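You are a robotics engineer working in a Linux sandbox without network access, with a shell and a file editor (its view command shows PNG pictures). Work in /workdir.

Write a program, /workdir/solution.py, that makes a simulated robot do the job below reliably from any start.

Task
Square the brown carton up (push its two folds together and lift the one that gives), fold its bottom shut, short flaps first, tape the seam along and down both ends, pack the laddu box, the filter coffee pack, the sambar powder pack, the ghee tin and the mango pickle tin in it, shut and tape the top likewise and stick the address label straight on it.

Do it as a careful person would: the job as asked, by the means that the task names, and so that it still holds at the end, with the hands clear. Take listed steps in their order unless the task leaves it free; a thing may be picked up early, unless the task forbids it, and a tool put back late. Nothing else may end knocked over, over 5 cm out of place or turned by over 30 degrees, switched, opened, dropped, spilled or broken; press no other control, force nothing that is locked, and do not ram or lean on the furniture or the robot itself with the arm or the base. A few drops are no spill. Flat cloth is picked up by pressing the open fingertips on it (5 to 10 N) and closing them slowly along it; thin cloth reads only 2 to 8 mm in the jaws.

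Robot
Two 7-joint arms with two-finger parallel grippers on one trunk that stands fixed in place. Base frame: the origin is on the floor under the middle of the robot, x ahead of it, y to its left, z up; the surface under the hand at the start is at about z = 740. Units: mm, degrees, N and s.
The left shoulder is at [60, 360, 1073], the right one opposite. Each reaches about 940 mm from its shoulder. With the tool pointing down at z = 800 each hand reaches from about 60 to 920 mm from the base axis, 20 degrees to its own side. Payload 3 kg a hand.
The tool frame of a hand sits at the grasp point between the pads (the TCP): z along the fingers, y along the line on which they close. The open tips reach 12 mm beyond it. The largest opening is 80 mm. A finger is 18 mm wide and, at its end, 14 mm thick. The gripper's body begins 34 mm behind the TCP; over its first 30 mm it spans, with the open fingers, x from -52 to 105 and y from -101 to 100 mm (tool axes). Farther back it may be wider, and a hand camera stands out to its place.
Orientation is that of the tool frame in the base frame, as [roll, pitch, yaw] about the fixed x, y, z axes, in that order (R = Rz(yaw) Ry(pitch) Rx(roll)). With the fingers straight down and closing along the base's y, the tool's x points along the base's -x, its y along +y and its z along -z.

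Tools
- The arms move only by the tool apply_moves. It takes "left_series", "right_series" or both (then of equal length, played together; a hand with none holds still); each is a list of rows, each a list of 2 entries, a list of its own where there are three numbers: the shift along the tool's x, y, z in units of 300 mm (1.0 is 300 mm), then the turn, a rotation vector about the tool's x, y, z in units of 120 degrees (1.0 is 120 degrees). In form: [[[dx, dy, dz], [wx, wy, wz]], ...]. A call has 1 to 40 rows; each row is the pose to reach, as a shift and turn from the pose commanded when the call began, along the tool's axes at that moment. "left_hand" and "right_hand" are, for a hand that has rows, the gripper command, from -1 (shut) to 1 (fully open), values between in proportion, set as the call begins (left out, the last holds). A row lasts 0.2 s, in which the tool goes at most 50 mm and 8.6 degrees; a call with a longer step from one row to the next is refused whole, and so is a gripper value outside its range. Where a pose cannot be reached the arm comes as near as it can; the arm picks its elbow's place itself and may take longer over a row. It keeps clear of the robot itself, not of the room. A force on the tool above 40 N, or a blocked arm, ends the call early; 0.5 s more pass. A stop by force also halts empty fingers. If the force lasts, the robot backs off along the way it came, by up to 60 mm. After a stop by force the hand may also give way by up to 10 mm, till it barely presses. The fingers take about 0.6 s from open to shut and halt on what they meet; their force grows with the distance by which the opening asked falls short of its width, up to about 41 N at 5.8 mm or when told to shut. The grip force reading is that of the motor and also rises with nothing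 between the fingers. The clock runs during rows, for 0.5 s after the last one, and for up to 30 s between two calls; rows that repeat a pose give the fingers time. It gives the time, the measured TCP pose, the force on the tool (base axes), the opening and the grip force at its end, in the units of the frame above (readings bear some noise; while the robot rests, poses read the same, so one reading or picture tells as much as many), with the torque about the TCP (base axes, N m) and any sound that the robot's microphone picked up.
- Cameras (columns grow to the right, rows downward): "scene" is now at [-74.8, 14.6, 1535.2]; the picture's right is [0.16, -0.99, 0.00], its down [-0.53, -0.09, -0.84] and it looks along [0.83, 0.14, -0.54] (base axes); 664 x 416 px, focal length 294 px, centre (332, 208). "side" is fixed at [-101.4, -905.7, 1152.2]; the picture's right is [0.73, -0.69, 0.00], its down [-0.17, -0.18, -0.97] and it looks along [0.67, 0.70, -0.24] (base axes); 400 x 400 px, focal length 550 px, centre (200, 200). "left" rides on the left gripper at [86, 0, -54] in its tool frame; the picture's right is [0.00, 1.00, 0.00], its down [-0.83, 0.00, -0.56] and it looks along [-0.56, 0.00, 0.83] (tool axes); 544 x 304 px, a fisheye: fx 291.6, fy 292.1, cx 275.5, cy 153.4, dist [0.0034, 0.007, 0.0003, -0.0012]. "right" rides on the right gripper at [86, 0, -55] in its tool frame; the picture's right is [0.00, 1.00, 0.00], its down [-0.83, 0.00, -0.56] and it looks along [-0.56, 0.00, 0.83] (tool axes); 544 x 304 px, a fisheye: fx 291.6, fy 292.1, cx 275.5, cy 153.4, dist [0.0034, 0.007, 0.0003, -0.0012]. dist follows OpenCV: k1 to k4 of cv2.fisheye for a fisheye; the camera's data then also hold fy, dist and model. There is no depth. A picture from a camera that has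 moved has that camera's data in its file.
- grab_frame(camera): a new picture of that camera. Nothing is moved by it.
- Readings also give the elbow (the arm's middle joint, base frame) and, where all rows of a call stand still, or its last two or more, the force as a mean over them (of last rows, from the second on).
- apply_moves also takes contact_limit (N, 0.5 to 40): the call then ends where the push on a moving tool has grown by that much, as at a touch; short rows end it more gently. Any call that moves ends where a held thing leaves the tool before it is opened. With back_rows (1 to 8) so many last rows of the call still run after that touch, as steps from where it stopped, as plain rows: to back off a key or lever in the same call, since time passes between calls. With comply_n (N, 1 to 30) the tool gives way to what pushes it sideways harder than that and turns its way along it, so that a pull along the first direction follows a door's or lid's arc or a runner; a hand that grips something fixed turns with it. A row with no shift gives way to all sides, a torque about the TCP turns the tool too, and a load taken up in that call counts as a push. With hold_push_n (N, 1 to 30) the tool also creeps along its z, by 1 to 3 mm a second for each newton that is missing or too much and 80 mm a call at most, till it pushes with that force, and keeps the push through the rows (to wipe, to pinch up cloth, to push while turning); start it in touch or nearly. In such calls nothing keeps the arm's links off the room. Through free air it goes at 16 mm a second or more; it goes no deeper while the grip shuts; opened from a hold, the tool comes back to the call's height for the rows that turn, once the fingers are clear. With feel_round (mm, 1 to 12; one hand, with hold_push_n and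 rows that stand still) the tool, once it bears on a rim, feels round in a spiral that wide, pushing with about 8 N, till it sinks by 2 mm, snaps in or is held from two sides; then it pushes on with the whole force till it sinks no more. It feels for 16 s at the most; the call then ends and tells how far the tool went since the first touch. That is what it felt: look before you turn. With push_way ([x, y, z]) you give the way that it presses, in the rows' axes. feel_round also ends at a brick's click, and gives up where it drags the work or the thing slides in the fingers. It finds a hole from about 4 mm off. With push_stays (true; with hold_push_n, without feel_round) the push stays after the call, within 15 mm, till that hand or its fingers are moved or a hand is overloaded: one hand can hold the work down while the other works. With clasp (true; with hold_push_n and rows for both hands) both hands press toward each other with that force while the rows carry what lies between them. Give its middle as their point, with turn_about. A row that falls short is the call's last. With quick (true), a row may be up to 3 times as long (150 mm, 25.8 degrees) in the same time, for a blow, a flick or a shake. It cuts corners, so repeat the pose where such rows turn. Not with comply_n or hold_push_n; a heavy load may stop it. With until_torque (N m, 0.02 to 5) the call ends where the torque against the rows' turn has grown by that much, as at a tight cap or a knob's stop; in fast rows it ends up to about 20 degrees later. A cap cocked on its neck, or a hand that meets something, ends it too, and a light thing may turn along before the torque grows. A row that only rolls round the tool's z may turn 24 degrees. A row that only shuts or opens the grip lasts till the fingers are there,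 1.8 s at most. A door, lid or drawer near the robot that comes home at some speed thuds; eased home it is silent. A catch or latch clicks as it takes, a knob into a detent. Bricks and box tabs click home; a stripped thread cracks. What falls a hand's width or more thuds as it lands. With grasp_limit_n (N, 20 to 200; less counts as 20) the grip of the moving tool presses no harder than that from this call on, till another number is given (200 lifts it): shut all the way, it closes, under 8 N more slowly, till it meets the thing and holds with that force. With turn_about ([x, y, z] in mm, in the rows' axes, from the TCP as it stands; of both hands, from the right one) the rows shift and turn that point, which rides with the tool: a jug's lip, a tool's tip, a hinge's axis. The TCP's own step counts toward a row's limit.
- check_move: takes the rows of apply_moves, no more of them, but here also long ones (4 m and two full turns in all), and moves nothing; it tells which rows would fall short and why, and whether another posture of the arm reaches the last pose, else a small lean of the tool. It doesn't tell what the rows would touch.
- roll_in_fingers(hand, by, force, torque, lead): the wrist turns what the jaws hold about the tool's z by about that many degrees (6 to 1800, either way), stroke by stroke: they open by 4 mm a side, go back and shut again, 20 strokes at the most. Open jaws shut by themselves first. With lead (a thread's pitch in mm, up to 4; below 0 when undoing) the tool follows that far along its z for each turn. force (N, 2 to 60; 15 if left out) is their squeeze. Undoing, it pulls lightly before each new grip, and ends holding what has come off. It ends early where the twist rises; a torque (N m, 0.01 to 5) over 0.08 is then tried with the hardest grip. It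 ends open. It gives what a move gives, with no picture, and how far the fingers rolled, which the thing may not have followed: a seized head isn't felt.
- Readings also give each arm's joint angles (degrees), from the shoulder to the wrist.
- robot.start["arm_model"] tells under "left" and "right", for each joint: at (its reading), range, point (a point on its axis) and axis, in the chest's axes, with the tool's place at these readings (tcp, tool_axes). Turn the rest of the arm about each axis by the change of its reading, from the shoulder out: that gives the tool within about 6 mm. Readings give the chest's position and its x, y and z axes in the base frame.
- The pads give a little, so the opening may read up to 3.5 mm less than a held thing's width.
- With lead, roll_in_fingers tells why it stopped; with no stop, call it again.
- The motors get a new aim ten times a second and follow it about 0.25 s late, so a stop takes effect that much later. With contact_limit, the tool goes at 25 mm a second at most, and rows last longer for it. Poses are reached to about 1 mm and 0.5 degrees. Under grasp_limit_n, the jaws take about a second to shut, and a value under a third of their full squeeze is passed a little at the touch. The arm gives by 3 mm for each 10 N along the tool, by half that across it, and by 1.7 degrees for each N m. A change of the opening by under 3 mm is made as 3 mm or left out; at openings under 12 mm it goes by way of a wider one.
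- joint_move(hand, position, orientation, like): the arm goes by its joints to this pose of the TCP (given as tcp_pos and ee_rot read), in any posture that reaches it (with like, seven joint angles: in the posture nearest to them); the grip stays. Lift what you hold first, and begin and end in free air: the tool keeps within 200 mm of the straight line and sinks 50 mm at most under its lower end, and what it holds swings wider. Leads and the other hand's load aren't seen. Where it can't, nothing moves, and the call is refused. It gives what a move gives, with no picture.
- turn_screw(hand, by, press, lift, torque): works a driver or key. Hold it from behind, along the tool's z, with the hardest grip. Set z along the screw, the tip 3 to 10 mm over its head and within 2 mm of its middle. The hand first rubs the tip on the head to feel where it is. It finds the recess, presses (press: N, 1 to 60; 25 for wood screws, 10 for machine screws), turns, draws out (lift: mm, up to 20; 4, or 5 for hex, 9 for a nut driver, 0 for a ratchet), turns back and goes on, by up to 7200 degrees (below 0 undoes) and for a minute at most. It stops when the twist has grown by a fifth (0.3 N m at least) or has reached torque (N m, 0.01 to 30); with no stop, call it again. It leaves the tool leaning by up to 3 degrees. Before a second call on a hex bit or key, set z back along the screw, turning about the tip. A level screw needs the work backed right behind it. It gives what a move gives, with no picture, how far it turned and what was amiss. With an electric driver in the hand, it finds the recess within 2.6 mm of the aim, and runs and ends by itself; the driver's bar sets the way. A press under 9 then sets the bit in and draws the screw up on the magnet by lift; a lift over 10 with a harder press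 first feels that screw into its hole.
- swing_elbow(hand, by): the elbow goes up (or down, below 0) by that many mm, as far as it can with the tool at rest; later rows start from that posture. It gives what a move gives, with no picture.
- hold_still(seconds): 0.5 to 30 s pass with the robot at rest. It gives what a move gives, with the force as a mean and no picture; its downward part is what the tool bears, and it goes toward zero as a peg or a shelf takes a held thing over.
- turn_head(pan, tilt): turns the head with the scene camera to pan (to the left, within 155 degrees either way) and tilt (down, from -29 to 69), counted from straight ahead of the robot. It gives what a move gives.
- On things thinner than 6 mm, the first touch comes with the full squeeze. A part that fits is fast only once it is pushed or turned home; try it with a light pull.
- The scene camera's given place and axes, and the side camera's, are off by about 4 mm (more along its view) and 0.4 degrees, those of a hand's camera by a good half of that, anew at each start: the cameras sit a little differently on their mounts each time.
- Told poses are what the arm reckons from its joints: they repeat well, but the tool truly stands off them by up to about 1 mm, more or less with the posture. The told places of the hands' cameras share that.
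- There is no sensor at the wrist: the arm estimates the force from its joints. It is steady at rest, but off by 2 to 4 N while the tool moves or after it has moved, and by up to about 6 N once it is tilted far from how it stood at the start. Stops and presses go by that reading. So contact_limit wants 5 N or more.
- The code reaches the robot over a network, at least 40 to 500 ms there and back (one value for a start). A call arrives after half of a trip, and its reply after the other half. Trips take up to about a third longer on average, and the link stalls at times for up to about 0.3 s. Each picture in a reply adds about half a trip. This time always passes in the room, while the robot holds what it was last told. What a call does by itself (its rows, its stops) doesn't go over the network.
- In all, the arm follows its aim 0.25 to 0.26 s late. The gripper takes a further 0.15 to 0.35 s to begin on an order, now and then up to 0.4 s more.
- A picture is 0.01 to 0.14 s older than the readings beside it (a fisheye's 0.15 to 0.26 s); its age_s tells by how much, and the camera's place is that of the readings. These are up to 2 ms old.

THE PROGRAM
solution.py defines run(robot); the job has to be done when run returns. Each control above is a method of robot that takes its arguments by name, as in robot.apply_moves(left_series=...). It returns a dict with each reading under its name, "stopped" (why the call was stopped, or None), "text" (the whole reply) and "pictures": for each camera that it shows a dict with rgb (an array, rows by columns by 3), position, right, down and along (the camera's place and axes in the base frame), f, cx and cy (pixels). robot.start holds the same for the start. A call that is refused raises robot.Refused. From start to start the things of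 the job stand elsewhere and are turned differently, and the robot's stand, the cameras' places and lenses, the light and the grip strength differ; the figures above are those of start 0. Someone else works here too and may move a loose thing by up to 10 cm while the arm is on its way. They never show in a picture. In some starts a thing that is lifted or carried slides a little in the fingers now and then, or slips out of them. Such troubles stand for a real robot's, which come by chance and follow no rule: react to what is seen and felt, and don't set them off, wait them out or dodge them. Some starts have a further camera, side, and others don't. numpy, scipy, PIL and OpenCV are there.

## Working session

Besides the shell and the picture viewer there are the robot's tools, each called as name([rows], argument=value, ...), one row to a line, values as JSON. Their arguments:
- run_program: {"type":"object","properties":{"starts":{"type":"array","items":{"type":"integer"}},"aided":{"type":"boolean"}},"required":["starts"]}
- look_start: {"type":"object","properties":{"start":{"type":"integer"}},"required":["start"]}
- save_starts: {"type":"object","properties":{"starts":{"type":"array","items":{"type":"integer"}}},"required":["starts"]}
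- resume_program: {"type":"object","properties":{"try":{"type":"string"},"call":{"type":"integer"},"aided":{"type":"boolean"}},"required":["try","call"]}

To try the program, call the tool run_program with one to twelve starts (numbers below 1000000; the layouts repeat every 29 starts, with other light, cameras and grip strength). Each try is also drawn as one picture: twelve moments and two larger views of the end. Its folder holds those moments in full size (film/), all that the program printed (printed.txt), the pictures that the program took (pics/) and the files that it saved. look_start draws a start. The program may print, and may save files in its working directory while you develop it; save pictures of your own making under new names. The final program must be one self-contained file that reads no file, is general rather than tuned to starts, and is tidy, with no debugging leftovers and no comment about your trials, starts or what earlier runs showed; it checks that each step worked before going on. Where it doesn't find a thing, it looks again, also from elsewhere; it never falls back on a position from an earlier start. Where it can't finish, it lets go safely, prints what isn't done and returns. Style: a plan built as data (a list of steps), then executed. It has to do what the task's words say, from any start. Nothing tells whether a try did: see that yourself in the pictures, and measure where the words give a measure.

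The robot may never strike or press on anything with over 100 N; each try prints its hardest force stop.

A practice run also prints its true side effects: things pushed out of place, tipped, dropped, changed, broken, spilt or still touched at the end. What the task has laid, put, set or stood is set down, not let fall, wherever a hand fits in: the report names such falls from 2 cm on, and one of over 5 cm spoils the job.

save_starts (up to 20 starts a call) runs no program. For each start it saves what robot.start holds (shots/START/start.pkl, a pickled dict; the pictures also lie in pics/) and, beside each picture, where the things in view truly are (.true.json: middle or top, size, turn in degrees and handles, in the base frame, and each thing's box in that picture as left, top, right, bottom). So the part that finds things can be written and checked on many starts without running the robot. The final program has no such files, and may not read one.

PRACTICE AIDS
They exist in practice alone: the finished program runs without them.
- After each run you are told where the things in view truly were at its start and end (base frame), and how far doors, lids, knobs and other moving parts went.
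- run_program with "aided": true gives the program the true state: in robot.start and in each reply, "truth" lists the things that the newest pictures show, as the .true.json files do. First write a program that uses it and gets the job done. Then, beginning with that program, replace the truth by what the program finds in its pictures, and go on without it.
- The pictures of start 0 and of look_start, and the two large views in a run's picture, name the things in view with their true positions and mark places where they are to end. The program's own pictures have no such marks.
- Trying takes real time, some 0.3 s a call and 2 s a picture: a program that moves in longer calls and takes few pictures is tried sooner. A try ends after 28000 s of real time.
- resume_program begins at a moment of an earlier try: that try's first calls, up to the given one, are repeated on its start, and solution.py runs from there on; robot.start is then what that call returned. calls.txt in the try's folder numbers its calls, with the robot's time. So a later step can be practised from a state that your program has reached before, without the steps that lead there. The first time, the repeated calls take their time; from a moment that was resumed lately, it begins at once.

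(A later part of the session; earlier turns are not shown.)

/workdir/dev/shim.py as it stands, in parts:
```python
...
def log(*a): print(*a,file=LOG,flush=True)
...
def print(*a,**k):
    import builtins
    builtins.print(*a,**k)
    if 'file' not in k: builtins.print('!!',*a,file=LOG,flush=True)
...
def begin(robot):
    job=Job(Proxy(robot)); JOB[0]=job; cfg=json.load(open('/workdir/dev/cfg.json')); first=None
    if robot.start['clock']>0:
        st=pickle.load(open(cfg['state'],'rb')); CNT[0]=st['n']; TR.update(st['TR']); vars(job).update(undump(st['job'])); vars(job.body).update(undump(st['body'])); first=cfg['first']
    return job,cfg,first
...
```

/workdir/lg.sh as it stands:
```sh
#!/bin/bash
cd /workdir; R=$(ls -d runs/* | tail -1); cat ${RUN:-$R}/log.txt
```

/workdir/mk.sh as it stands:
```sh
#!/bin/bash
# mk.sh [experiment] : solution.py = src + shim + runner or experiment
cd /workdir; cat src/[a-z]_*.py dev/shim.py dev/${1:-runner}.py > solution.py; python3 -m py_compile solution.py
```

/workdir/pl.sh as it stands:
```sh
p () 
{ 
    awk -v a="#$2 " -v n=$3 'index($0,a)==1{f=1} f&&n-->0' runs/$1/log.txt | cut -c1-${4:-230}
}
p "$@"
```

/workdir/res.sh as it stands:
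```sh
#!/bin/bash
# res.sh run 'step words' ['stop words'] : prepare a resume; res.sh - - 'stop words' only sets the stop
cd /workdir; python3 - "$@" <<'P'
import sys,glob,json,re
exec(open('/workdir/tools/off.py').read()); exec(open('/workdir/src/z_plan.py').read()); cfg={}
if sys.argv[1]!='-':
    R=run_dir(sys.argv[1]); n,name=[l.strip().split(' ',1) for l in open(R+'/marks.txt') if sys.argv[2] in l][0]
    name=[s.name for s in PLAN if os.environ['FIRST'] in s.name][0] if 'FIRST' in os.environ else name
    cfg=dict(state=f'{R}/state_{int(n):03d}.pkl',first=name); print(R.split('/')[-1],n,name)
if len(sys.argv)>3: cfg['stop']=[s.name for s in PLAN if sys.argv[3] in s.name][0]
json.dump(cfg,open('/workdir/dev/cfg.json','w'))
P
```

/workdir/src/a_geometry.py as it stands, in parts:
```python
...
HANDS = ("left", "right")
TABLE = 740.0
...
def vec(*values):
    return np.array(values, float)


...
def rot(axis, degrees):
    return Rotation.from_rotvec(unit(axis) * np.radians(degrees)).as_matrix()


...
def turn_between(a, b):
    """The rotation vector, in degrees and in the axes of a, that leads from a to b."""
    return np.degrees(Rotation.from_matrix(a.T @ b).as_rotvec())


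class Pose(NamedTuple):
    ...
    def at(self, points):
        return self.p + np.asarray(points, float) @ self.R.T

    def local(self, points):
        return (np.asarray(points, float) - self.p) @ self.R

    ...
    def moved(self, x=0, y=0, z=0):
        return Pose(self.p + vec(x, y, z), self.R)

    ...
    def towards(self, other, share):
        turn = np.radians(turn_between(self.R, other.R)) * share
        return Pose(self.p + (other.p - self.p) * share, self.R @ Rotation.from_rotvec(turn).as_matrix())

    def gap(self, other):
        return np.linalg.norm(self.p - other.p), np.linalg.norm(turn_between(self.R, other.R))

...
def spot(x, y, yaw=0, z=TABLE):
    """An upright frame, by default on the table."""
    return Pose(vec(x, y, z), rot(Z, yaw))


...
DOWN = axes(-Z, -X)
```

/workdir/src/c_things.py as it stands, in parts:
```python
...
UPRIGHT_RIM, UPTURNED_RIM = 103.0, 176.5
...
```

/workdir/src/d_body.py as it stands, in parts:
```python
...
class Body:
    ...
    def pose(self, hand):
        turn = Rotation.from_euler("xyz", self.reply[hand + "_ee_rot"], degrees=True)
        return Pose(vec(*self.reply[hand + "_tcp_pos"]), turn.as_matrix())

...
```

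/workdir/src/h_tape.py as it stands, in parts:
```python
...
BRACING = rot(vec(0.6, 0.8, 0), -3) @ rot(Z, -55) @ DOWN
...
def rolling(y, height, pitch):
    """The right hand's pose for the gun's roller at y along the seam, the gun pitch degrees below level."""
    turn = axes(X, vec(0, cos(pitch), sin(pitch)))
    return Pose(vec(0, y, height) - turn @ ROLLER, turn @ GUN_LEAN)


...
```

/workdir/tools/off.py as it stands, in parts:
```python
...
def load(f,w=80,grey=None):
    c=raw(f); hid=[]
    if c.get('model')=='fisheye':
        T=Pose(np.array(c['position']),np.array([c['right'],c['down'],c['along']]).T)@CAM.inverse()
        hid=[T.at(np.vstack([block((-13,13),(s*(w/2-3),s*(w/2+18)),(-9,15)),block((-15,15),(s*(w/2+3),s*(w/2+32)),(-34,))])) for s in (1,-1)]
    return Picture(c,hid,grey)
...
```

```bash
cd /workdir; ./pl.sh 111_start124 109 30; echo; ./pl.sh 111_start120 246 8
```

```text
#109 R[681,16,1136] F[2,0,-5] | C[584,-175,866]-4  red[679,-4,1107]-99t90 
   handle 0.38003302
#111 R[720,-596,944] e[0,0,118]/129 q[-2,28,-18,109,-92,23,-58] | C[584,-175,866]-4  red[768,-752,783]93t90 stopped in row 20 (right hand): the held thing left the tool; the commanded pose is now th
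!! Trouble in 'tape the bottom': the arm stopped: stopped in row 20 (right hand): the held thing left the tool; the commanded pose is now the measured one
#114 R[720,-596,944] w0.0 g27 | C[584,-175,866]-4  red[768,-758,781]91t90 
#115 L[560,400,1230] w14.0 | C[584,-175,866]-4  
#116 L[560,400,1230] | C[584,-175,866]-4  
#117 R[720,-596,944] w14.0 | C[584,-175,866]-4  
#118 R[701,-569,968] | C[584,-175,866]-4  
#119 R[701,-569,1049] | C[584,-175,866]-4  
#120 Jr [8,-4,-6,111,0,72,2] 
#121 Jl [17,5,6,101,-1,74,24] 
#122 Jl [17,5,6,101,-1,74,24] 
#123 Jr [8,-4,-6,111,0,72,2] 
#124 L[600,130,1150] w79.8 R[600,-340,1150] w80.0 | C[584,-175,866]-4  
#127 L[623,-48,1106] R[624,-307,1106] | C[584,-175,866]-4  
   see UPTURNED_SHUT [661,-183] -5.2  m0.92 s1.00 err[ 0.8 -2.2] -1.2 
#130 L[601,479,1150] | C[584,-175,866]-4  
#131 R[737,-796,976] e[-6,20,4]/3 q[-30,67,-5,27,0,85,-113] | C[584,-175,866]-4   right hand out of reach, approached as far as the arm can: row 14 (row 14: the arm is stretched; short by 21.0 mm and 3.0 degrees)
   see GUN_ON_BUTT [767,-794] 89.8  m0.85 s0.84 err[ 302.8 -604.5] -86.2 
#133 R[736,-811,990] e[-31,78,186]/17 w62.0 q[-30,67,-7,26,-2,83,-115] | C[584,-175,866]-4   right hand out of reach, approached as far as the arm can: row 1 (row 1: the arm is stretched; short by 12.0 mm and 2.0 degrees)
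!! Trouble in 'tape the bottom': the right hand fell short of its pose
#136 L[600,480,1150] w79.8 | C[584,-175,866]-4  
#137 L[600,480,1150] | C[584,-175,866]-4  
#138 R[736,-811,990] w76.0 | C[584,-175,866]-4  
#139 R[734,-810,1004] e[-2,1,-46]/0 q[-30,65,-7,27,-2,84,-115] | C[584,-175,866]-4   right hand out of reach, approached as far as the arm can: row 2 (row 2: the arm is stretched; short by 16.0 mm and 0.0 degrees)
#140 Jl [14,5,9,101,-1,74,24] 
#141 Jr [4,-4,-2,111,0,73,2] 
#142 Jl [14,5,9,101,-1,74,24] 
#143 Jr [4,-4,-2,111,0,73,2] 

#246 L[660,-223,794] w65.1 | C[735,-209,792]-14 ftf=-51 rtf=-52 lad[657,-238,765]-13 
#247 L[647,-210,990] | C[735,-209,792]-14 btf=-51 ftf=-51 ltf=-52 rtf=-52 
#248 L[647,-210,990] w80.0 | C[735,-209,792]-14 btf=-51 ftf=-51 ltf=-52 rtf=-52 
=== pack the filter coffee pack @249 t=541 real=563
#250 L[635,-135,1032] e[11,-72,-40]/82 q[-14,96,107,85,-89,76,-208] R[614,-364,1106] e[-10,-42,33]/9 q[-4,2,1,110,12,72,-8] | C[735,-209,792]-14 btf=-51 ftf=-51 ltf=-52 rtf=-52  left hand out of reach, approached as far as the arm
!! Trouble in 'pack the filter coffee pack': the left hand fell short of its pose
#253 L[635,-135,1032] w80.0 | C[735,-209,792]-14 btf=-51 ftf=-51 ltf=-52 rtf=-52 
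#254 L[636,-135,1050] | C[735,-209,792]-14 btf=-51 ftf=-51 ltf=-52 rtf=-52 
```

```bash
cd /workdir; grep -h "would meet the other" runs/111_start116/log.txt | cut -c1-400; grep -l "would meet" runs/*/log.txt | tr '\n' ' '; echo; for r in runs/111_start1{17,18,19,20,21,22,23,24,25} runs/091_*; do grep -E "^#[0-9]+ L\[6..,-?[0-9]+,95[0-9]\].* w0.0.* R\[" $r/log.txt | head -1 | cut -c1-170; done; grep -E "^#25[0] " runs/111_start120/log.txt | cut -c200-600;  grep -E "^#2(4[0-9]|5[0-9]|6[0-5]) " runs/111_start120/log.txt | cut -c1-150
```

```text
#116 L[664,-126,990] e[0,0,39]/0 w0.0 g22 q[11,58,54,59,-45,78,0] R[684,100,988] F[3,6,-2] w22.0 g40 | C[587,-184,866]-5   left hand out of reach, approached as far as the arm can: row 25 (row 25: the arm would meet the other arm; short by 8.0 mm and 0.0 degrees)
#160 L[669,-128,992] e[0,0,42]/0 w0.0 g18 q[12,60,54,56,-46,79,0] R[690,98,988] F[3,5,-4] w22.0 g40 | C[587,-185,866]-5   left hand out of reach, approached as far as the arm can: row 25 (row 25: the arm would meet the other arm; short by 10.0 mm and 0.0 degrees)
#204 L[669,-130,1003] e[0,0,52]/0 w0.0 g23 q[15,57,48,54,-40,79,-2] R[691,96,988] F[4,5,-1] w22.0 g40 | C[587,-187,866]-5   left hand out of reach, approached as far as the arm can: row 25 (row 25: the arm would meet the other arm; short by 21.0 mm and 0.0 degrees)
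#248 L[670,-132,1001] e[0,0,51]/0 w0.0 g15 q[16,58,48,53,-40,79,-2] R[691,94,988] F[4,5,-3] w22.0 g40 | C[587,-188,866]-5   left hand out of reach, approached as far as the arm can: row 25 (row 25: the arm would meet the other arm; short by 21.0 mm and 0.0 degrees)
#292 L[671,-133,1000] e[1,-1,50]/0 w0.0 g23 q[15,59,50,52,-42,80,-2] R[691,94,988] F[4,6,-1] w22.0 g40 | C[587,-188,866]-5   left hand out of reach, approached as far as the arm can: row 25 (row 25: the arm would meet the other arm; short by 19.0 mm and 0.0 degrees)
#336 L[669,-133,1002] e[0,0,51]/0 w0.0 g15 q[15,59,50,53,-42,80,-2] R[690,92,988] F[4,6,-2] w22.0 g40 | C[588,-189,866]-5   left hand out of reach, approached as far as the arm can: row 25 (row 25: the arm would meet the other arm; short by 21.0 mm and 0.0 degrees)
runs/052_start19/log.txt runs/053_start19/log.txt runs/054_start19/log.txt runs/055_start19/log.txt runs/059_start19/log.txt runs/060_start19/log.txt runs/062_start19/log.txt runs/066_start3/log.txt runs/070_start4/log.txt runs/071_start19/log.txt runs/074_start43/log.txt runs/079_start41/log.txt runs/111_start116/log.txt 
#102 L[666,-104,950] w0.0 g30 R[686,123,988] F[-2,0,-5] w22.1 g39 | C[586,-166,866]-4  
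#108 L[675,-126,950] F[1,1,4] w0.0 g15 R[688,101,988] F[6,2,5] w22.1 g21 | C[589,-180,866]-3 lw=87 
#110 L[659,-117,951] w0.0 g24 R[677,110,988] F[-4,-1,-7] w22.1 g31 | C[581,-178,866]-3  
#123 L[667,-120,952] w0.0 g19 R[692,106,988] w22.1 g24 | C[584,-179,866]-4 lw=88 
#102 L[663,-125,950] w0.0 g20 R[678,102,988] F[0,4,-2] w22.1 g25 | C[584,-182,866]-3  
#102 L[662,-127,951] w0.0 g21 R[683,99,988] w22.0 g31 | C[583,-188,866]-4  
#102 L[668,-115,951] w0.0 g24 R[690,112,988] F[0,0,-5] w22.0 g34 | C[585,-175,866]-5  
#110 L[667,-114,951] w0.0 g31 R[687,113,988] F[0,1,-5] w22.0 g44 | C[585,-174,866]-3  
#114 L[660,-117,950] w0.0 g12 R[680,111,988] F[-1,1,-4] w22.0 g28 | C[583,-175,866]-3 lw=88 
#100 L[663,-122,951] w0.0 g33 R[681,105,988] F[0,2,-4] w22.0 g44 | C[588,-186,866]-4  
#100 L[664,-112,950] w0.0 g28 R[687,115,988] w22.0 g35 | C[583,-167,866]-4 lw=88 
#108 L[661,-116,951] w0.0 g16 R[679,110,989] w21.8 g22 | C[584,-176,866]-3 lw=88 
#155 L[668,-117,952] w0.0 g0 R[690,109,988] w22.1 g33 | C[585,-175,866]-4  
#138 L[668,-117,950] w0.0 g0 R[690,109,988] w22.0 g43 | C[589,-178,866]-4 lw=88 
#100 L[660,-107,951] w0.0 g20 R[679,120,988] F[0,-3,-6] w22.0 g27 | C[583,-167,866]-3 lw=87 
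#100 L[665,-108,951] w0.0 g21 R[684,119,988] F[-3,-1,-5] w21.9 g27 | C[584,-167,866]-2 lw=87 
#100 L[665,-110,951] w0.0 g25 R[684,116,988] F[0,-5,-7] w22.1 g32 | C[585,-171,866]-2 lw=87 
h, approached as far as the arm can: row 12 (row 12: joint 7 at its end (1 is at the shoulder); short by 11.0 mm and 10.0 degrees)
#240 R[622,-255,1084] | C[735,-209,792]-14 btf=-51 ftf=-51 ltf=-52 rtf=-52 
#242 R[601,-419,1150] | C[735,-209,792]-14 btf=-51 ftf=-51 ltf=-52 rtf=-52 
#243 L[703,211,990] | C[735,-209,792]-14 btf=-51 ftf=-51 ltf=-52 rtf=-52 lad[702,212,975]-15 
#244 L[661,-223,845] | C[735,-209,792]-14 btf=-51 ftf=-51 rtf=-52 lad[659,-228,831]-14t20 
#245 L[660,-223,794] | C[735,-209,792]-14 ftf=-51 rtf=-52 lad[658,-228,780]-14t20 
#246 L[660,-223,794] w65.1 | C[735,-209,792]-14 ftf=-51 rtf=-52 lad[657,-238,765]-13 
#247 L[647,-210,990] | C[735,-209,792]-14 btf=-51 ftf=-51 ltf=-52 rtf=-52 
#248 L[647,-210,990] w80.0 | C[735,-209,792]-14 btf=-51 ftf=-51 ltf=-52 rtf=-52 
#250 L[635,-135,1032] e[11,-72,-40]/82 q[-14,96,107,85,-89,76,-208] R[614,-364,1106] e[-10,-42,33]/9 q[-4,2,1,110,12,72,-8] | C[735,-209,792]-14 btf=-
#253 L[635,-135,1032] w80.0 | C[735,-209,792]-14 btf=-51 ftf=-51 ltf=-52 rtf=-52 
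#254 L[636,-135,1050] | C[735,-209,792]-14 btf=-51 ftf=-51 ltf=-52 rtf=-52 
#255 R[614,-364,1106] w80.0 | C[735,-209,792]-14 btf=-51 ftf=-51 ltf=-52 rtf=-52 
#256 R[614,-364,1106] | C[735,-209,792]-14 btf=-51 ftf=-51 ltf=-52 rtf=-52 
#257 Jl [14,5,10,101,-1,74,24] 
#258 Jr [-2,-4,4,111,0,72,2] 
#259 L[630,170,1050] | C[735,-209,792]-14 btf=-51 ftf=-51 ltf=-52 rtf=-52 
#260 L[705,315,990] w80.0 | C[735,-209,792]-14 btf=-51 ftf=-51 ltf=-52 rtf=-52 
#261 L[705,315,893] | C[735,-209,792]-14 btf=-51 ftf=-51 ltf=-52 rtf=-52 
#263 L[706,315,798] w71.9 | C[735,-209,792]-14 btf=-51 ftf=-51 ltf=-52 rtf=-52 
#264 L[705,315,773] | C[735,-209,792]-14 btf=-51 ftf=-51 ltf=-52 rtf=-52 
#265 L[705,315,773] w49.0 g18 | C[735,-209,792]-14 btf=-51 ftf=-51 ltf=-52 rtf=-52 
```

```bash
cd /workdir; ./pl.sh 111_start117 290 30 250; sed -n 1,5p runs/111_start117/calls.txt; grep -n "^#29[0-9] " runs/111_start117/log.txt | cut -c1-250
```

```text
#290 (lF[6,1,19]) R[774,-522,770] w22.1 g39 | C[755,-140,792]-4  red[807,-510,769]-11 
   handle 0.66965395
#292 (lF[6,1,19]) R[775,-522,794] F[0,2,-7] | C[755,-140,792]-4  red[808,-510,793]-11 
#293 (lF[-2,1,9]) R[720,-565,934] e[0,1,-13]/36 q[-14,30,3,102,-58,48,-71] | C[755,-139,792]-4 btf=84 ftf=81 stopped in row 22 (right hand): the held thing left the tool; the commanded pose is now th
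!! Trouble in 'tape the top': the arm stopped: stopped in row 22 (right hand): the held thing left the tool; the commanded pose is now the measured one
#296 (lF[-2,1,9]) R[720,-565,934] w0.0 g31 | C[755,-139,792]-4 btf=84 ftf=81 
#297 L[684,-80,865] F[-2,1,9] w79.8 | C[755,-139,792]-4 btf=84 ftf=81 
#298 L[685,-80,1046] e[1,0,-4]/0 | C[755,-139,792]-4 btf=48 ftf=46 ltf=88 rtf=88 red[761,-622,769]130 
#299 R[720,-565,934] w14.1 | C[755,-139,792]-4 btf=48 ftf=46 ltf=88 rtf=88 
#300 R[720,-565,1050] | C[755,-139,792]-4 btf=48 ftf=46 ltf=88 rtf=88 
#301 Jl [15,5,8,101,-1,74,24] 
#302 Jr [-8,-4,10,111,1,72,2] 
#303 Jl [15,5,8,101,-1,74,24] 
#304 Jr [-8,-4,10,111,1,72,2] 
#305 L[601,130,1150] w79.5 R[600,-340,1150] w80.0 | C[755,-139,792]-4 btf=48 ftf=46 ltf=88 rtf=88 
#308 L[637,-3,1033] R[638,-261,1033] | C[755,-139,792]-4 btf=48 ftf=46 ltf=88 rtf=88 
   see UPRIGHT_SHUT [677,-134] -3.9  m0.79 s1.00 err[-1.3 -0.6] 0.1 
#311 L[599,481,1150] | C[755,-139,792]-4 btf=48 ftf=46 ltf=88 rtf=88 
#312 R[755,-608,973] | C[755,-139,792]-4 rtf=88 
   see TAPE_GUN [798,-636] 130.8  m0.95 s1.00  
#314 R[860,-709,820] e[-2,1,6]/0 w62.1 | C[755,-139,792]-4   right hand out of reach, approached as far as the arm can: row 10 (row 10: the arm is stretched; short by 6.0 mm and 0.0 degrees)
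#315 R[859,-708,811] e[-3,1,42]/0 q[-18,85,-13,25,0,48,32] | C[755,-139,792]-4   right hand out of reach, approached as far as the arm can: row 2 (row 2: the arm is stretched; short by 9.0 mm and 0.0 degrees)
!! Trouble in 'tape the top': the right hand fell short of its pose
#318 L[600,480,1151] w79.5 | C[755,-139,792]-4  
#319 L[600,480,1151] | C[755,-139,792]-4  
#320 R[859,-708,811] w76.0 | C[755,-139,792]-4  
#321 R[856,-708,1035] e[-2,0,-15]/0 q[-17,64,-14,32,1,63,28] | C[755,-139,792]-4   right hand out of reach, approached as far as the arm can: row 16 (row 16: the arm is stretched; short by 16.0 mm and 0.0 degrees)
#322 Jl [12,4,12,101,-1,74,24] 
#323 Jr [1,-4,1,111,0,72,2] 
#324 Jl [12,5,12,101,-1,74,24] 
1 1.4 s joint_move
2 4.0 s joint_move
3 4.8 s apply_moves
4 4.8 s grab_frame
5 5.0 s grab_frame
287:#290 (lF[6,1,19]) R[774,-522,770] w22.1 g39 | C[755,-140,792]-4  red[807,-510,769]-11 
289:#292 (lF[6,1,19]) R[775,-522,794] F[0,2,-7] | C[755,-140,792]-4  red[808,-510,793]-11 
290:#293 (lF[-2,1,9]) R[720,-565,934] e[0,1,-13]/36 q[-14,30,3,102,-58,48,-71] | C[755,-139,792]-4 btf=84 ftf=81 stopped in row 22 (right hand): the held thing left the tool; the commanded pose is now th
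292:#296 (lF[-2,1,9]) R[720,-565,934] w0.0 g31 | C[755,-139,792]-4 btf=84 ftf=81 
293:#297 L[684,-80,865] F[-2,1,9] w79.8 | C[755,-139,792]-4 btf=84 ftf=81 
294:#298 L[685,-80,1046] e[1,0,-4]/0 | C[755,-139,792]-4 btf=48 ftf=46 ltf=88 rtf=88 red[761,-622,769]130 
295:#299 R[720,-565,934] w14.1 | C[755,-139,792]-4 btf=48 ftf=46 ltf=88 rtf=88 
```

```bash
cd /workdir; ./pl.sh 111_start118 167 9 200; echo; ./pl.sh 111_start118 212 75 190 | grep -v -E "^#[0-9]+ J|w80.0 \||w79.. \|" | sed 's/btf=-5[0-9] //; s/ftf=-5[0-9] //; s/rtf=-5[0-9] //; s/lw=8[0-9] //'
```

```text
#167 L[644,295,771] | C[739,-211,792]-16 btf=-51 ftf=-50 ltf=-52 rtf=-52 
#168 L[644,295,772] w54.0 g21 | C[739,-211,792]-16 btf=-51 ftf=-50 ltf=-52 rtf=-52 
   gripped [0.4 0.4 0. ] 0.99 0.53
#170 R[631,-256,1086] | C[739,-211,792]-16 btf=-51 ftf=-50 ltf=-52 lw=88 rtf=-52 
   see UPRIGHT_SPREAD [672,-195] -14.8 [56,49,65,49] m0.93 s0.96 err[ 8.4 -3.2] 1.2 
#172 R[600,-420,1150] | C[739,-211,792]-16 btf=-51 ftf=-50 ltf=-52 lw=88 rtf=-52 
#173 L[644,295,868] e[0,0,-122]/0 q[1,21,3,130,-31,11,-137] | C[739,-211,792]-16 btf=-51 ftf=-50 ltf=-52 lw=88 rtf=-52 stopped in row 5 (left hand): the held thing left the tool; the commanded pose is
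!! Trouble in 'pack the laddu box': the arm stopped: stopped in row 5 (left hand): the held thing left the tool; the commanded pose is now the measured one
#176 L[644,295,868] F[2,2,3] w0.0 g17 | C[739,-211,792]-16 btf=-51 ftf=-50 ltf=-52 lw=88 rtf=-52 

#212 L[659,121,773] F[4,2,3] w49.1 g20 | C[740,-211,792]-16 ltf=-52 
   gripped [ 1.1 -0.6  0. ] 0.99 0.56
#214 R[633,-254,1084] | C[740,-211,792]-16 ltf=-52 
   see UPRIGHT_SPREAD [671,-195] -14.8 [57,51,65,49] m0.88 s0.95 err[ 6.4 -3.8] 1.2 
#216 R[600,-420,1150] | C[740,-211,792]-16 ltf=-52 
#217 L[658,122,990] | C[740,-211,792]-16 ltf=-52 fil[660,121,975]-2 
#218 L[667,-28,991] e[-17,141,145]/9 F[3,0,3] q[16,30,23,95,-38,48,-132] | C[740,-211,792]-16 ltf=-52 fil[669,14,758]-10 stopped in row 7 (left hand): the held 
!! Trouble in 'pack the filter coffee pack': the arm stopped: stopped in row 7 (left hand): the held thing left the tool; the commanded pose is now the measured one
#221 L[667,-28,990] w0.0 g16 | C[740,-211,792]-16 ltf=-52 
#222 L[667,-28,990] w14.0 | C[740,-211,792]-16 ltf=-52 
#223 L[667,-28,1049] | C[740,-211,792]-16 ltf=-52 
#225 R[600,-420,1150] | C[740,-211,792]-16 ltf=-52 
#228 L[633,-65,1073] R[633,-324,1073] | C[740,-211,792]-16 ltf=-52 
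   see UPRIGHT_SPREAD [670,-195] -15.4 [55,56,58,52] m0.85 s0.96 err[ 4.8 -3.8] 0.6 
#231 R[600,-420,1150] | C[740,-211,792]-16 ltf=-52 
#232 L[630,170,1050] F[2,2,4] | C[740,-211,792]-16 ltf=-52 
#236 L[659,121,893] | C[740,-211,792]-16 ltf=-52 
   see filter coffee pack [669,13] -10.3  m0.99 s1.00 err[ 0.1 -0.7] -0.3 MOVED 109
#238 L[669,14,892] F[1,3,3] | C[741,-236,792]-15 ltf=-50 lad[667,-264,765]-14 
   see filter coffee pack [669,15] -10.6  m0.99 s1.00 err[0.3 1. ] -0.6 
#243 L[670,16,894] | C[741,-236,792]-15 ltf=-50 
   see filter coffee pack [669,15] -9.9  m0.99 s1.00 err[-0.2  1.2] 0.1 
#245 L[669,16,800] F[0,2,6] w72.0 | C[741,-255,792]-15 ltf=-104 lad[668,-282,765]-13 
#246 L[669,16,774] F[-2,3,6] | C[742,-255,792]-15 ltf=-130 
#247 L[669,16,774] F[-1,3,7] w49.0 g21 | C[742,-256,792]-15 ltf=-130 
   gripped [0.4 0.5 0. ] 0.99 0.57
#249 L[669,15,990] | C[743,-263,792]-14 ltf=-73 lad[670,-291,765]-12 fil[670,15,974]-10t1 
#250 L[660,110,822] | C[743,-263,792]-14 ltf=-73 fil[661,109,806]-12t1 
#251 L[660,110,774] F[3,-1,6] | C[743,-263,792]-14 ltf=-73 fil[661,109,758]-12 
#252 L[660,110,773] F[2,0,4] w60.0 | C[743,-263,792]-14 ltf=-73 
#253 L[660,110,990] F[3,2,3] | C[743,-263,792]-14 ltf=-73 
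#255 L[660,110,893] F[1,-1,5] | C[743,-263,792]-14 ltf=-73 
   see filter coffee pack [661,111] -12.3  m0.99 s1.00 err[-0.5  1.9] -0.3 
#257 L[661,111,798] w72.0 | C[743,-263,792]-14 ltf=-73 
#258 L[661,111,773] | C[743,-263,792]-14 ltf=-73 
#259 L[661,111,773] w49.1 g21 | C[743,-263,792]-14 ltf=-73 
   gripped [ 0.2 -0.1  0. ] 0.99 0.55
#261 R[631,-256,1085] | C[743,-263,792]-14 ltf=-73 
   see UPRIGHT_SPREAD [674,-253] -12.8 [56,51,66,67] m0.89 s0.96 err[ 7.9 -7.1] 1.2 MOVED 59
#263 R[637,-312,1085] | C[743,-263,792]-14 ltf=-73 
   see UPRIGHT_SPREAD [674,-252] -12.6 [55,51,69,68] m0.89 s0.95 err[ 7.1 -6.5] 1.4 
#265 R[600,-419,1149] | C[743,-263,792]-14 ltf=-73 
#266 L[660,111,990] | C[743,-263,792]-14 ltf=-73 fil[660,110,975]-12 
#267 L[666,-207,989] e[-20,19,143]/0 q[45,69,12,24,-36,81,-142] | C[743,-263,792]-14 ltf=-73 fil[667,-204,974]-13t16  left hand out of reach, approached as far 
!! Trouble in 'pack the filter coffee pack': the left hand fell short of its pose
#270 L[666,-208,990] w49.1 g22 | C[743,-263,792]-14 ltf=-73 
#271 L[664,-206,1005] e[-1,1,-74]/0 q[46,66,9,28,-33,80,-142] | C[743,-263,792]-14 ltf=-73 fil[665,-203,990]-13t16  left hand out of reach, approached as far as
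#273 R[600,-420,1150] | C[743,-263,792]-14 ltf=-73 
#274 L[660,111,850] e[-1,0,27]/0 F[2,1,4] q[4,32,17,116,-40,16,-138] | C[743,-263,792]-14 ltf=-73 fil[662,110,758]-13 stopped in row 20 (left hand): the held th
!! Trouble in letting go: the arm stopped: stopped in row 20 (left hand): the held thing left the tool; the commanded pose is now the measured one
#277 L[660,111,851] F[2,1,4] w0.0 g15 | C[743,-263,792]-14 ltf=-73 
#278 L[660,111,851] F[2,1,4] w14.0 | C[743,-263,792]-14 ltf=-73 
#279 L[660,111,1050] F[2,1,4] | C[743,-263,792]-14 ltf=-73 
#281 R[600,-419,1150] | C[743,-263,792]-14 ltf=-73 
#284 L[635,-122,1073] R[635,-380,1073] | C[743,-263,792]-14 ltf=-73 
   see UPRIGHT_SPREAD [671,-251] -13.2 [54,53,57,72] m0.87 s0.96 err[ 4.5 -5.5] 0.8 
#287 R[600,-420,1150] | C[743,-263,792]-14 ltf=-73 
#288 L[630,169,1050] | C[743,-263,792]-14 ltf=-73 
#292 L[661,111,893] | C[743,-263,792]-14 ltf=-73 
   see filter coffee pack [662,111] -12.3  m0.99 s1.00 err[-0.2  0.5] 0.7 
#294 L[662,110,798] w71.8 | C[743,-263,792]-14 ltf=-73 
```

```bash
cd /workdir; f(){ grep -v -E "^#[0-9]+ J|w80.0 \||w79.. \|" | sed 's/btf=-5[0-9] //; s/ftf=-5[0-9] //; s/rtf=-5[0-9] //; s/lw=8[0-9] //; s/ltf=-5[0-9] //'; }; ./pl.sh 111_start125 186 55 190 | f; echo; ./pl.sh 111_start123 156 24 190 | f
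```

```text
#186 L[612,103,773] | C[736,-209,792]-14 
#187 L[612,103,773] w48.8 g17 | C[736,-209,792]-14 
   gripped [-1.2 -1.5  0. ] 0.99 0.53
#189 R[626,-253,1085] | C[736,-209,792]-14 
   see UPRIGHT_SPREAD [663,-192] -14.3 [49,65,51,62] m0.85 s0.96 err[ 2.5 -1.2] -0.3 
#191 R[600,-420,1150] | C[736,-209,792]-14 
#192 L[612,103,941] e[0,0,-49]/0 q[9,15,16,126,-29,23,-134] | C[736,-209,792]-14 stopped in row 8 (left hand): the held thing left the tool; the commanded pos
!! Trouble in 'pack the filter coffee pack': the arm stopped: stopped in row 8 (left hand): the held thing left the tool; the commanded pose is now the measured one
#195 L[612,103,941] F[-2,2,-3] w0.0 g34 | C[736,-209,792]-14 
#196 L[612,103,941] F[-2,2,-3] w14.1 | C[736,-209,792]-14 
#197 L[612,103,1051] F[-1,0,-5] | C[736,-209,792]-14 
#199 R[600,-420,1150] | C[736,-209,792]-14 
#202 L[625,-64,1073] R[626,-322,1073] | C[736,-209,792]-14 
   see UPRIGHT_SPREAD [663,-193] -14.0 [51,58,50,58] m0.86 s0.97 err[ 2.6 -2.3] 0.0 
#205 R[601,-419,1149] | C[736,-209,792]-14 
#206 L[630,170,1050] | C[736,-209,792]-14 
#207 L[671,-152,990] w80.1 | C[736,-209,792]-14 
#209 L[612,102,990] F[0,-2,-3] w80.1 | C[736,-209,792]-14 
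#210 L[612,102,893] | C[736,-209,792]-14 
   see filter coffee pack [611,101] -3.3  m0.99 s1.00 err[-1.  -3.2] -0.3 
#212 L[610,100,799] w72.2 | C[736,-209,792]-14 fil[609,27,758]1 
#213 L[611,101,773] | C[736,-209,792]-14 fil[608,9,758]1 
#214 L[611,100,773] w0.9 g0 | C[736,-209,792]-14 
!! Trouble in 'pack the filter coffee pack': the filter coffee pack is not square in the jaws
#217 L[611,100,773] w15.0 | C[736,-209,792]-14 
#218 L[611,101,1050] | C[736,-209,792]-14 
#220 R[600,-420,1150] | C[736,-209,792]-14 
#223 L[630,170,1050] | C[736,-209,792]-14 
#224 L[611,100,990] w80.1 | C[736,-209,792]-14 
#225 L[611,100,894] | C[736,-209,792]-14 
   see filter coffee pack [607,5] -0.0  m0.98 s0.93 err[-0.7 -3.5] -1.0 MOVED 95
#227 L[607,5,893] | C[736,-209,792]-14 
   see filter coffee pack [607,7] 0.6  m0.99 s1.00 err[-0.6 -1.6] -0.4 
#229 L[650,230,1081] w80.1 | C[736,-209,792]-14 
#231 L[607,7,990] w80.1 | C[736,-209,792]-14 
#232 L[608,6,893] | C[736,-209,792]-14 
   see filter coffee pack [607,6] 1.0  m0.99 s1.00 err[-0.7 -3. ] 0.0 
#234 L[608,3,805] e[1,-3,7]/2 F[-2,-2,11] w71.9 | C[736,-209,794]-14 btf=-111 
#235 L[610,3,807] e[2,-3,34]/4 F[-1,2,4] q[27,37,4,113,-40,14,-111] | C[737,-209,792]-15 btf=-100 stopped in row 2 (left hand): the force on the tool changed by as much as was asked;
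!! Trouble in 'pack the filter coffee pack': the hand has landed on the filter coffee pack
#238 L[610,3,809] w80.1 | C[737,-209,792]-15 btf=-96 
#239 L[609,-3,1047] e[0,-6,-3]/2 | C[737,-209,792]-15 
#241 R[601,-340,1150] | C[737,-209,792]-15 
#244 L[630,169,1050] | C[737,-209,792]-15 
#245 L[607,5,990] w80.1 | C[737,-209,792]-15 
#246 L[607,6,893] F[-4,2,0] | C[737,-209,792]-15 

#156 L[630,170,1050] | C[737,-210,792]-15 
#158 L[639,270,892] | C[737,-210,792]-15 
   see laddu box [639,273] 21.4  m0.98 s1.00 err[-1.3  0.1] 0.4 
#160 L[639,273,797] w77.0 | C[737,-210,792]-15 lad[627,217,757]22 
#161 L[639,272,789] e[1,-1,17]/1 q[10,32,-6,125,-48,8,-106] | C[737,-210,792]-15 lad[619,180,757]23 stopped in row 3 (left hand): the force on the tool change
!! Trouble in 'pack the laddu box': the hand has landed on the laddu box
#165 L[639,270,1050] | C[737,-210,792]-15 
#167 R[625,-323,1073] | C[737,-210,792]-15 
#170 L[630,170,1050] | C[737,-210,792]-15 
#172 L[639,272,892] | C[737,-210,792]-15 
   see laddu box [619,179] 23.1  m0.92 s0.69 err[ 0.  -0.8] -0.9 MOVED 95
#174 L[620,179,891] | C[737,-210,792]-15 
   see laddu box [617,180] 23.1  m0.98 s1.00 err[-1.6  0.3] -0.9 
#176 L[617,179,797] w77.0 | C[737,-210,792]-15 
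#177 L[618,179,790] e[0,0,18]/0 q[22,32,-6,124,-48,12,-94] | C[737,-210,792]-15 stopped in row 2 (left hand): the force on the tool changed by as much as was 
!! Trouble in 'pack the laddu box': the hand has landed on the laddu box
#181 L[618,179,1050] | C[737,-210,792]-15 
```

```bash
cd /workdir; for r in runs/0[5-9]* runs/1*; do [ -f $r/log.txt ] || continue; grep -q "=== find the things" $r/log.txt || continue; n=$(grep -c "^=== pack" $r/log.txt); s=$(grep -E "^!!.*held thing left" $r/log.txt | sed -E "s/.*in '([^']*)'.*row ([0-9]+).*/\1@\2/; s/.*letting go.*row ([0-9]+).*/letgo@\1/" | tr '\n' ';'); echo "${r#runs/} $n $s"; done | awk '{printf "%s | ", $0} END{print ""}' | sed 's/_start/:/g; s/pack the //g; s/tape the /T/g'
```

```text
066:0 5  | 066:13 0  | 066:3 0  | 066:4 0  | 070:1 0  | 070:12 0  | 070:13 3 filter coffee pack@9; | 070:4 0  | 070:5 5  | 070:9 5  | 072:12 0  | 072:9 0  | 073:12 0  | 073:9 0  | 074:31 5  | 074:35 0  | 074:36 0  | 074:37 5 ghee tin@4; | 074:39 0  | 074:40 0  | 074:43 0  | 074:9 0  | 075:30 0  | 075:32 5 Tbottom@5;Ttop@4; | 075:33 2  | 075:34 5  | 075:35 5  | 075:39 5  | 075:40 5  | 075:42 5  | 075:43 5  | 075:44 5  | 079:29 0 Tbottom@9; | 079:30 5 Tbottom@7; | 079:36 0  | 079:38 5  | 079:41 5  | 079:60 0 Tbottom@3; | 079:61 0  | 079:62 5  | 079:66 5  | 079:71 0  | 089:62 0  | 089:71 0  | 090:71 0  | 091:100 0  | 091:87 5 laddu box@9;sambar powder pack@12;Ttop@5; | 091:88 0 Tbottom@35; | 091:89 5  | 091:90 5  | 091:91 5  | 091:92 5 sambar powder pack@5; | 091:93 5  | 091:94 0 Tbottom@16; | 091:95 5 laddu box@10;Ttop@4;Ttop@10; | 111:116 0  | 111:117 5 Ttop@22; | 111:118 2 laddu box@5;filter coffee pack@7;letgo@20; | 111:119 5  | 111:120 5 clear the work area@3; | 111:121 5  | 111:122 5  | 111:123 1  | 111:124 0 Tbottom@20; | 111:125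 2 filter coffee pack@8; | 
```

```bash
cd /workdir; for r in 070_start13 074_start37 091_start87 091_start92 091_start95 111_start120; do echo "-- $r"; grep -B2 -A0 -E "^#.*(left hand\): the held|in row [0-9]+ \(left hand\): the h)" runs/$r/log.txt | grep -E "^#[0-9]+ L" | sed -E 's/ q\[[^]]*\]//; s/ (btf|ftf|rtf|ltf|lw)=[-0-9]+//g; s/\(left hand.*//' | cut -c1-150; done; for r in 075_start32 079_start29 079_start30 079_start60 091_start87 091_start88 091_start94 091_start95; do echo "-- $r"; grep -B1 -E "^#.*\(right hand\): the h" runs/$r/log.txt | grep -E "^#[0-9]+ " | sed -E 's/ q\[[^]]*\]//; s/ (btf|ftf|rtf|ltf|lw)=[-0-9]+//g; s/\(right hand.*//; s/\(lF[^)]*\)//' | cut -c1-150; done
```

```text
-- 070_start13
#255 L[608,235,773] | C[740,-209,792]-16 
#256 L[608,235,773] w49.0 g18 | C[740,-209,792]-16 
#257 L[607,234,953] e[-2,-1,-37]/0 | C[740,-209,792]-16 fil[607,239,758]-17 stopped in row 9 
-- 074_start37
#199 L[766,112,778] | C[739,-210,792]-16 
#200 L[766,112,777] w53.5 g18 | C[739,-210,792]-16 
#201 L[765,111,851] e[0,0,-139]/0 | C[739,-210,792]-16 stopped in row 4 
-- 091_start87
#172 L[622,234,772] w53.8 g18 | C[733,-207,792]-15 
#174 L[622,235,947] e[0,0,-43]/0 | C[733,-207,792]-15 stopped in row 9 
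#250 L[723,-37,990] e[52,123,122]/13 | C[732,-208,792]-16 sam[737,8,755]8 stopped in row 12 
-- 091_start92
#230 L[780,220,767] w49.0 g17 | C[739,-208,792]-15 
#232 L[780,220,852] e[0,0,-138]/0 | C[739,-208,792]-15 stopped in row 5 
-- 091_start95
#158 L[624,256,772] w54.1 g18 | C[738,-211,792]-15 
#160 L[624,256,991] | C[738,-211,792]-15 stopped in row 10 
-- 111_start120
#21 L[703,64,990] | C[671,-128,742]2  fil[701,64,974]18 
#22 L[704,92,990] e[0,-10,167]/8 | C[671,-128,742]2  fil[700,79,758]7 stopped in row 3 
-- 075_start32
#86  R[722,-489,770] w22.0 g24 | C[581,-186,866]-5  
#87  R[722,-489,863] e[0,1,-106]/0 | C[582,-186,866]-5 bbf=81 fbf=84 red[749,-488,769]21 stopped in row 5 
#300  R[718,-490,769] w22.0 g24 | C[756,-138,792]-3  red[748,-471,769]3 
#301  R[718,-490,841] e[0,0,-128]/0 | C[756,-138,792]-3 stopped in row 4 
-- 079_start29
#102  R[758,-537,969] F[1,0,-5] | C[581,-187,866]-3  red[784,-514,969]12 
#103  R[681,-421,1080] | C[582,-187,866]-3 bbf=80 fbf=83 stopped in row 9 
-- 079_start30
#88 R[778,-531,892] e[0,0,-77]/0 | C[582,-166,866]-5 bbf=80 fbf=84 red[786,-522,769]7 stopped in row 7 
-- 079_start60
#107 R[640,-396,1261] F[1,-1,-6] | C[585,-173,866]-3  red[638,-415,1233]-102t89 
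#108 R[645,-399,1240] e[-99,110,446]/167 | C[585,-173,866]-3  stopped in row 3 
-- 091_start87
#416  R[748,-541,858] e[0,-1,-111]/0 | C[738,-134,792]0 red[770,-536,769]24 stopped in row 5 
-- 091_start88
#107 R[642,-392,1136] | C[587,-185,866]-4  red[640,-412,1107]-98t90 
#108 R[766,-525,965] e[0,0,171]/0 | C[587,-185,866]-4  red[695,-537,768]73t175 stopped in row 35 
-- 091_start94
#107 R[644,-377,1137] F[-1,-1,-5] | C[557,-543,866]-2 red[648,-382,977]88t90 
#108 R[665,-402,1104] e[-135,40,310]/95 | C[539,-594,866]5 red[634,-362,769]-19t180 stopped in row 16 
-- 091_start95
#308 R[746,-538,848] e[-1,0,-121]/0 | C[756,-140,792]-4 stopped in row 4 
#332  R[753,-537,970] | C[756,-140,792]-4 red[749,-603,769]24 stopped in row 10 
```

```bash
cd /workdir; cat tools/k.py | cut -c1-220; cat tools/off.py | cut -c1-200; cat drops.sh dr.sh; cat dev/exp.py | cut -c1-220; python3 - <<'P'
import pickle,glob
s=pickle.load(open(sorted(glob.glob('/workdir/shots/*/start.pkl'))[0],'rb'))
m=s['arm_model']['right']
print({k:(v if k!='joints' else None) for k,v in m.items()} if isinstance(m,dict) else m)
if isinstance(m,dict) and 'joints' in m:
    for j in m['joints']: print(j)
P
```

```text
exec(open('/workdir/tools/ortho.py').read())
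import pickle
st=pickle.load(open('/workdir/shots/19/start.pkl','rb'))
ARM={h:Arm(st,h) for h in('left','right')}
def follow(h,poses,q=None,show=True):
    a=ARM[h]; q=a.at if q is None else q; cur=a.fk(q)[:2]; worst=0
    for P in poses:
        k=int(max(np.linalg.norm(P[0]-cur[0])/40,ang(P[1],cur[1])/10))+1; w=0
        for j in range(k):
            q,e=a.ik(lerp(cur,P,(j+1)/k),q,14); w=max(w,e)
        q,e=a.ik(P,q,30)
        cur=P; worst=max(worst,e)
        if show: print(h,ii(P[0]),'z',np.round(P[1][:,2],2).tolist(),'q',ii(q),f'e={e:.0f} way={w:.0f}')
    return q,worst
def allsol(h,P,n=30):
    a=ARM[h]; rng=np.random.default_rng(0); out=[]
    for i in range(n):
        q,e=a.ik(P,rng.uniform(a.lim[:,0]*.6,a.lim[:,1]*.8),60)
        if e<2 and not any(np.abs(q-o).max()<15 for o in out): out.append(q)
    return [ii(q) for q in out]
import sys,glob,json,pickle,time,os
sys.path.insert(0,'/workdir/tools')
from mont import mont
for f in sorted(glob.glob('/workdir/src/[a-y]_*.py')): exec(compile(open(f).read(),f,'exec'))
np.set_printoptions(precision=1,suppress=True,linewidth=200)
def ii(a): return '['+','.join(str(int(round(x))) for x in a)+']'
def raw(f):
    c=json.load(open(f+'.json')); c['rgb']=cv2.imread(f+'.png')[:,:,::-1]; return c
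CAM=Pose(vec(86,0,-54.5),np.column_stack([Y,vec(-.826,0,-.5635),vec(-.5635,0,.826)]))
def load(f,w=80,grey=None):
    c=raw(f); hid=[]
    if c.get('model')=='fisheye':
        T=Pose(np.array(c['position']),np.array([c['right'],c['down'],c['along']]).T)@CAM.inverse()
        hid=[T.at(np.vstack([block((-13,13),(s*(w/2-3),s*(w/2+18)),(-9,15)),block((-15,15),(s*(w/2+3),s*(w/2+32)),(-34,))])) for s in (1,-1)]
    return Picture(c,hid,grey)
def truth(n):
    T={}
    for f in glob.glob(f'/workdir/shots/{n}/pics/*.true.json'):
        d=json.load(open(f))
        for t in (d if isinstance(d,list) else d['things']): T[t['name']]=t
    return T
def draw(pic,shape,s,step=1.0,margin=30):
    v=Overhead(pic,s.frame.at(vec(0,0,shape.height)),shape.reach+margin,step)
    im=cv2.cvtColor(v.hsv,cv2.COLOR_HSV2BGR); im=np.clip(im*80,0,255).astype(np.uint8); im[~v.seen]//=3
    parts=shape.parts(*(s.joints or shape.joints))
    for col in {c for c,_ in parts}:
        m=v.outline([s.frame.at(p) for c,p in parts if c==col]); cv2.drawContours(im,cv2.findContours(m,cv2.RETR_LIST,1)[0],-1,(255,255,0),1)
    return im
def run_dir(n=None):
    if n is None: return sorted(glob.glob('/workdir/runs/*'))[-1]
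    a,_,b=str(n).partition(':'); return sorted(glob.glob(f'/workdir/runs/{int(a):03d}_start'+(b or '*')))[-1]
def rpic(R,n):
    f=glob.glob(f'{R}/p{n:03d}_*.json')[0][:-5]; c=json.load(open(f+'.json'))
    return load(f,c['w'],np.array(c['grey'],np.float32) if c['grey'] else None)
def rtruth(R,n): return {t['name']:t for t in json.load(open(f'{R}/truth_{n:03d}.json'))}
#!/bin/bash
python3 - "$1" "$2" <<'P'
import json,sys
c=json.load(open('/workdir/dev/cfg.json')); c['which']=sys.argv[1]; c['drops']=eval(sys.argv[2]); json.dump(c,open('/workdir/dev/cfg.json','w'))
P
#!/bin/bash
cd /workdir; ./lg.sh | grep -E "^(===|!!|FAIL|   (emul|handle 0.[0-5]|RESULT|see [TFG]))| w(29|30)\.[0-9] " | sed 's/C\[[^ ]* //; s/ lw=8[5-9]//; s/ err.*//' | cut -c1-130
def run(robot):
    global bare_stretches
    job,cfg,first=begin(robot); body=job.body
    step=[s for s in PLAN if 'tape' in s.name][int('top' in cfg['which'])]; shape,height,_=step.arguments
    job.taped.add(height); bare_stretches=lambda *a: []
    for spec in cfg['drops']:
        log('=== DROP',spec)
        try:
            rim=job.places['carton'].moved(z=height); body.move(left=ASIDE)
            take_gun(job)
            if isinstance(spec,int): body.move(right=upending(job)[:spec+1],deg=6)
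            elif spec[0]=='slid':
                body.move(right=upending(job),deg=6); P=body.aim['right'].moved(z=-18); body.move(right=P); body.grip('right',27)
                ax=(P.R@GUN_LEAN.T)[:,0]; body.move(right=P.moved(*ax*spec[1])); body.grip('right',0,hold=5); body.move(right=body.aim['right'].moved(z=30))
                log('   emulated slid',grips_gun_at_roll(body))
                roll(body,rim,(-190,45+spec[1],85),(spec[2],45+spec[1],85),deg=6); raise Trouble('emulated')
            elif spec[0]=='flip':
                body.move(right=upending(job),deg=6); body.move(right=Pose(vec(spec[1],spec[2],1040),rot(Z,spec[3])@rot(Y,115)@GUN_GRIP.R))
            else:
                body.move(right=upending(job),deg=6); roll(body,rim,(-170,45,85),(spec[0],45,85),(spec[0],spec[1],85),deg=6)
            body.grip('right',30,hold=3); 
            body.grip('right',0,hold=4,grasp_limit_n=200)
        except Trouble as e: log('!!',e)
        log('   emulated',body.width('right')); snap(('right',))
        try: let_go(job)
        except Trouble as e: log('!! let go',e)
        ok=carry_out(job,step._replace(tries=2)); body.move(right=HOME['right'].moved(0,-130,0)); snap(('right',))
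        g=FRESH.get('red tape gun'); log('   RESULT',ok,g and (g['centre'],g['yaw'],g['tilt']))
        if not ok: snap(); return
        sight_carton(job,shape)
{'at': [14.31, -1.33, 4.14, 118.01, 0.11, 63.26, 18.48], 'range': [[-164.0, 164.0], [-99.0, 99.0], [-164.0, 164.0], [6.0, 174.0], [-164.0, 164.0], [-33.0, 179.0], [-209.0, 119.0]], 'point': [[60.0, -360.0, 0.0], [60.0, -360.0, 0.0], [52.9, -361.8, 315.9], [131.1, -335.7, 317.8], [491.8, -215.6, 219.1], [491.8, -215.6, 219.1], [575.4, -187.8, 112.2]], 'axis': [[0.0, 0.0, 1.0], [-0.2471, 0.969, 0.0], [-0.0225, -0.0057, 0.9997], [-0.3164, 0.9486, -0.0017], [0.8479, 0.282, -0.449], [-0.3155, 0.9489, 0.0001], [0.001, 0.0004, -1.0]], 'slides': [False, False, False, False, False, False, False], 'tcp': [575.5, -187.7, 12.2], 'tool_axes': [[-1.0, 0.0014, -0.001], [0.0014, 1.0, 0.0004], [0.001, 0.0004, -1.0]]}
```

```bash
cd /workdir; cp dev/exp.py dev/gun_drops.py; cat > dev/exp.py <<'E'
import re
def check(body,hand,way):
    o=body.aim[hand]; rows=[]; last=o
    for P in way:
        n=max(1,int(np.ceil(max(np.divide(last.gap(P),(60,15))))))
        rows+=[last.towards(P,(i+1)/n) for i in range(n)]; last=P
    s=[[(o.local(r.p)/300).tolist(),(turn_between(o.R,r.R)/120).tolist()] for r in rows]
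    r=body.robot.check_move(**{hand+'_series':s}); return r,rows
def run(robot):
    job,cfg,first=begin(robot); body=job.body
    body.aim={h:body.pose(h) for h in HANDS}
    rim=spot(661,-189,-3.6,TABLE+UPTURNED_RIM)
    log(body.pose('right').p,(rim@rolling(134,-8,16)).p,body.reply['right_joint angles'],body.reply['right_elbow'],body.reply['left_joint angles'])
    first=True
    for name,R,x,y in [('now',BRACING,0,64)]+[(f'{a},{b}',rot(Y,a)@rot(X,b)@rot(Z,-55)@DOWN,0,64) for a in (-15,-8,0,8,15) for b in (-15,-8,0,8,15)]+[(f'yaw{w}',rot(Z,w)@BRACING,0,64) for w in (-30,-15,15,30)]+[(f'xy{x},{y}',BRACING,x,y) for x,y in ((0,44),(0,84),(25,64),(-25,64))]:
        brace=Pose(rim.at(vec(x,y,6)),R)
        way=[Pose(vec(560,400,1230),R),Pose(vec(600,30,1200),R),brace.moved(z=110)]+[brace.moved(z=z) for z in range(90,-71,-15)]
        r,rows=check(body,'left',way)
        if first: log({k:v for k,v in r.items() if k!='pictures'}); first=False
        m=re.findall(r'row (\d+): ([^;]*); short by ([\d.]+)',r['text'])
        log(name,[(int(rows[int(k)-1].p[2]-brace.p[2]),w[:22],d) for k,w,d in m[:1]] if m else r['text'][:150])
E
./res.sh 111:116 'tape the bottom'; ./mk.sh exp
```

```text
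111_start116 94 tape the bottom
```

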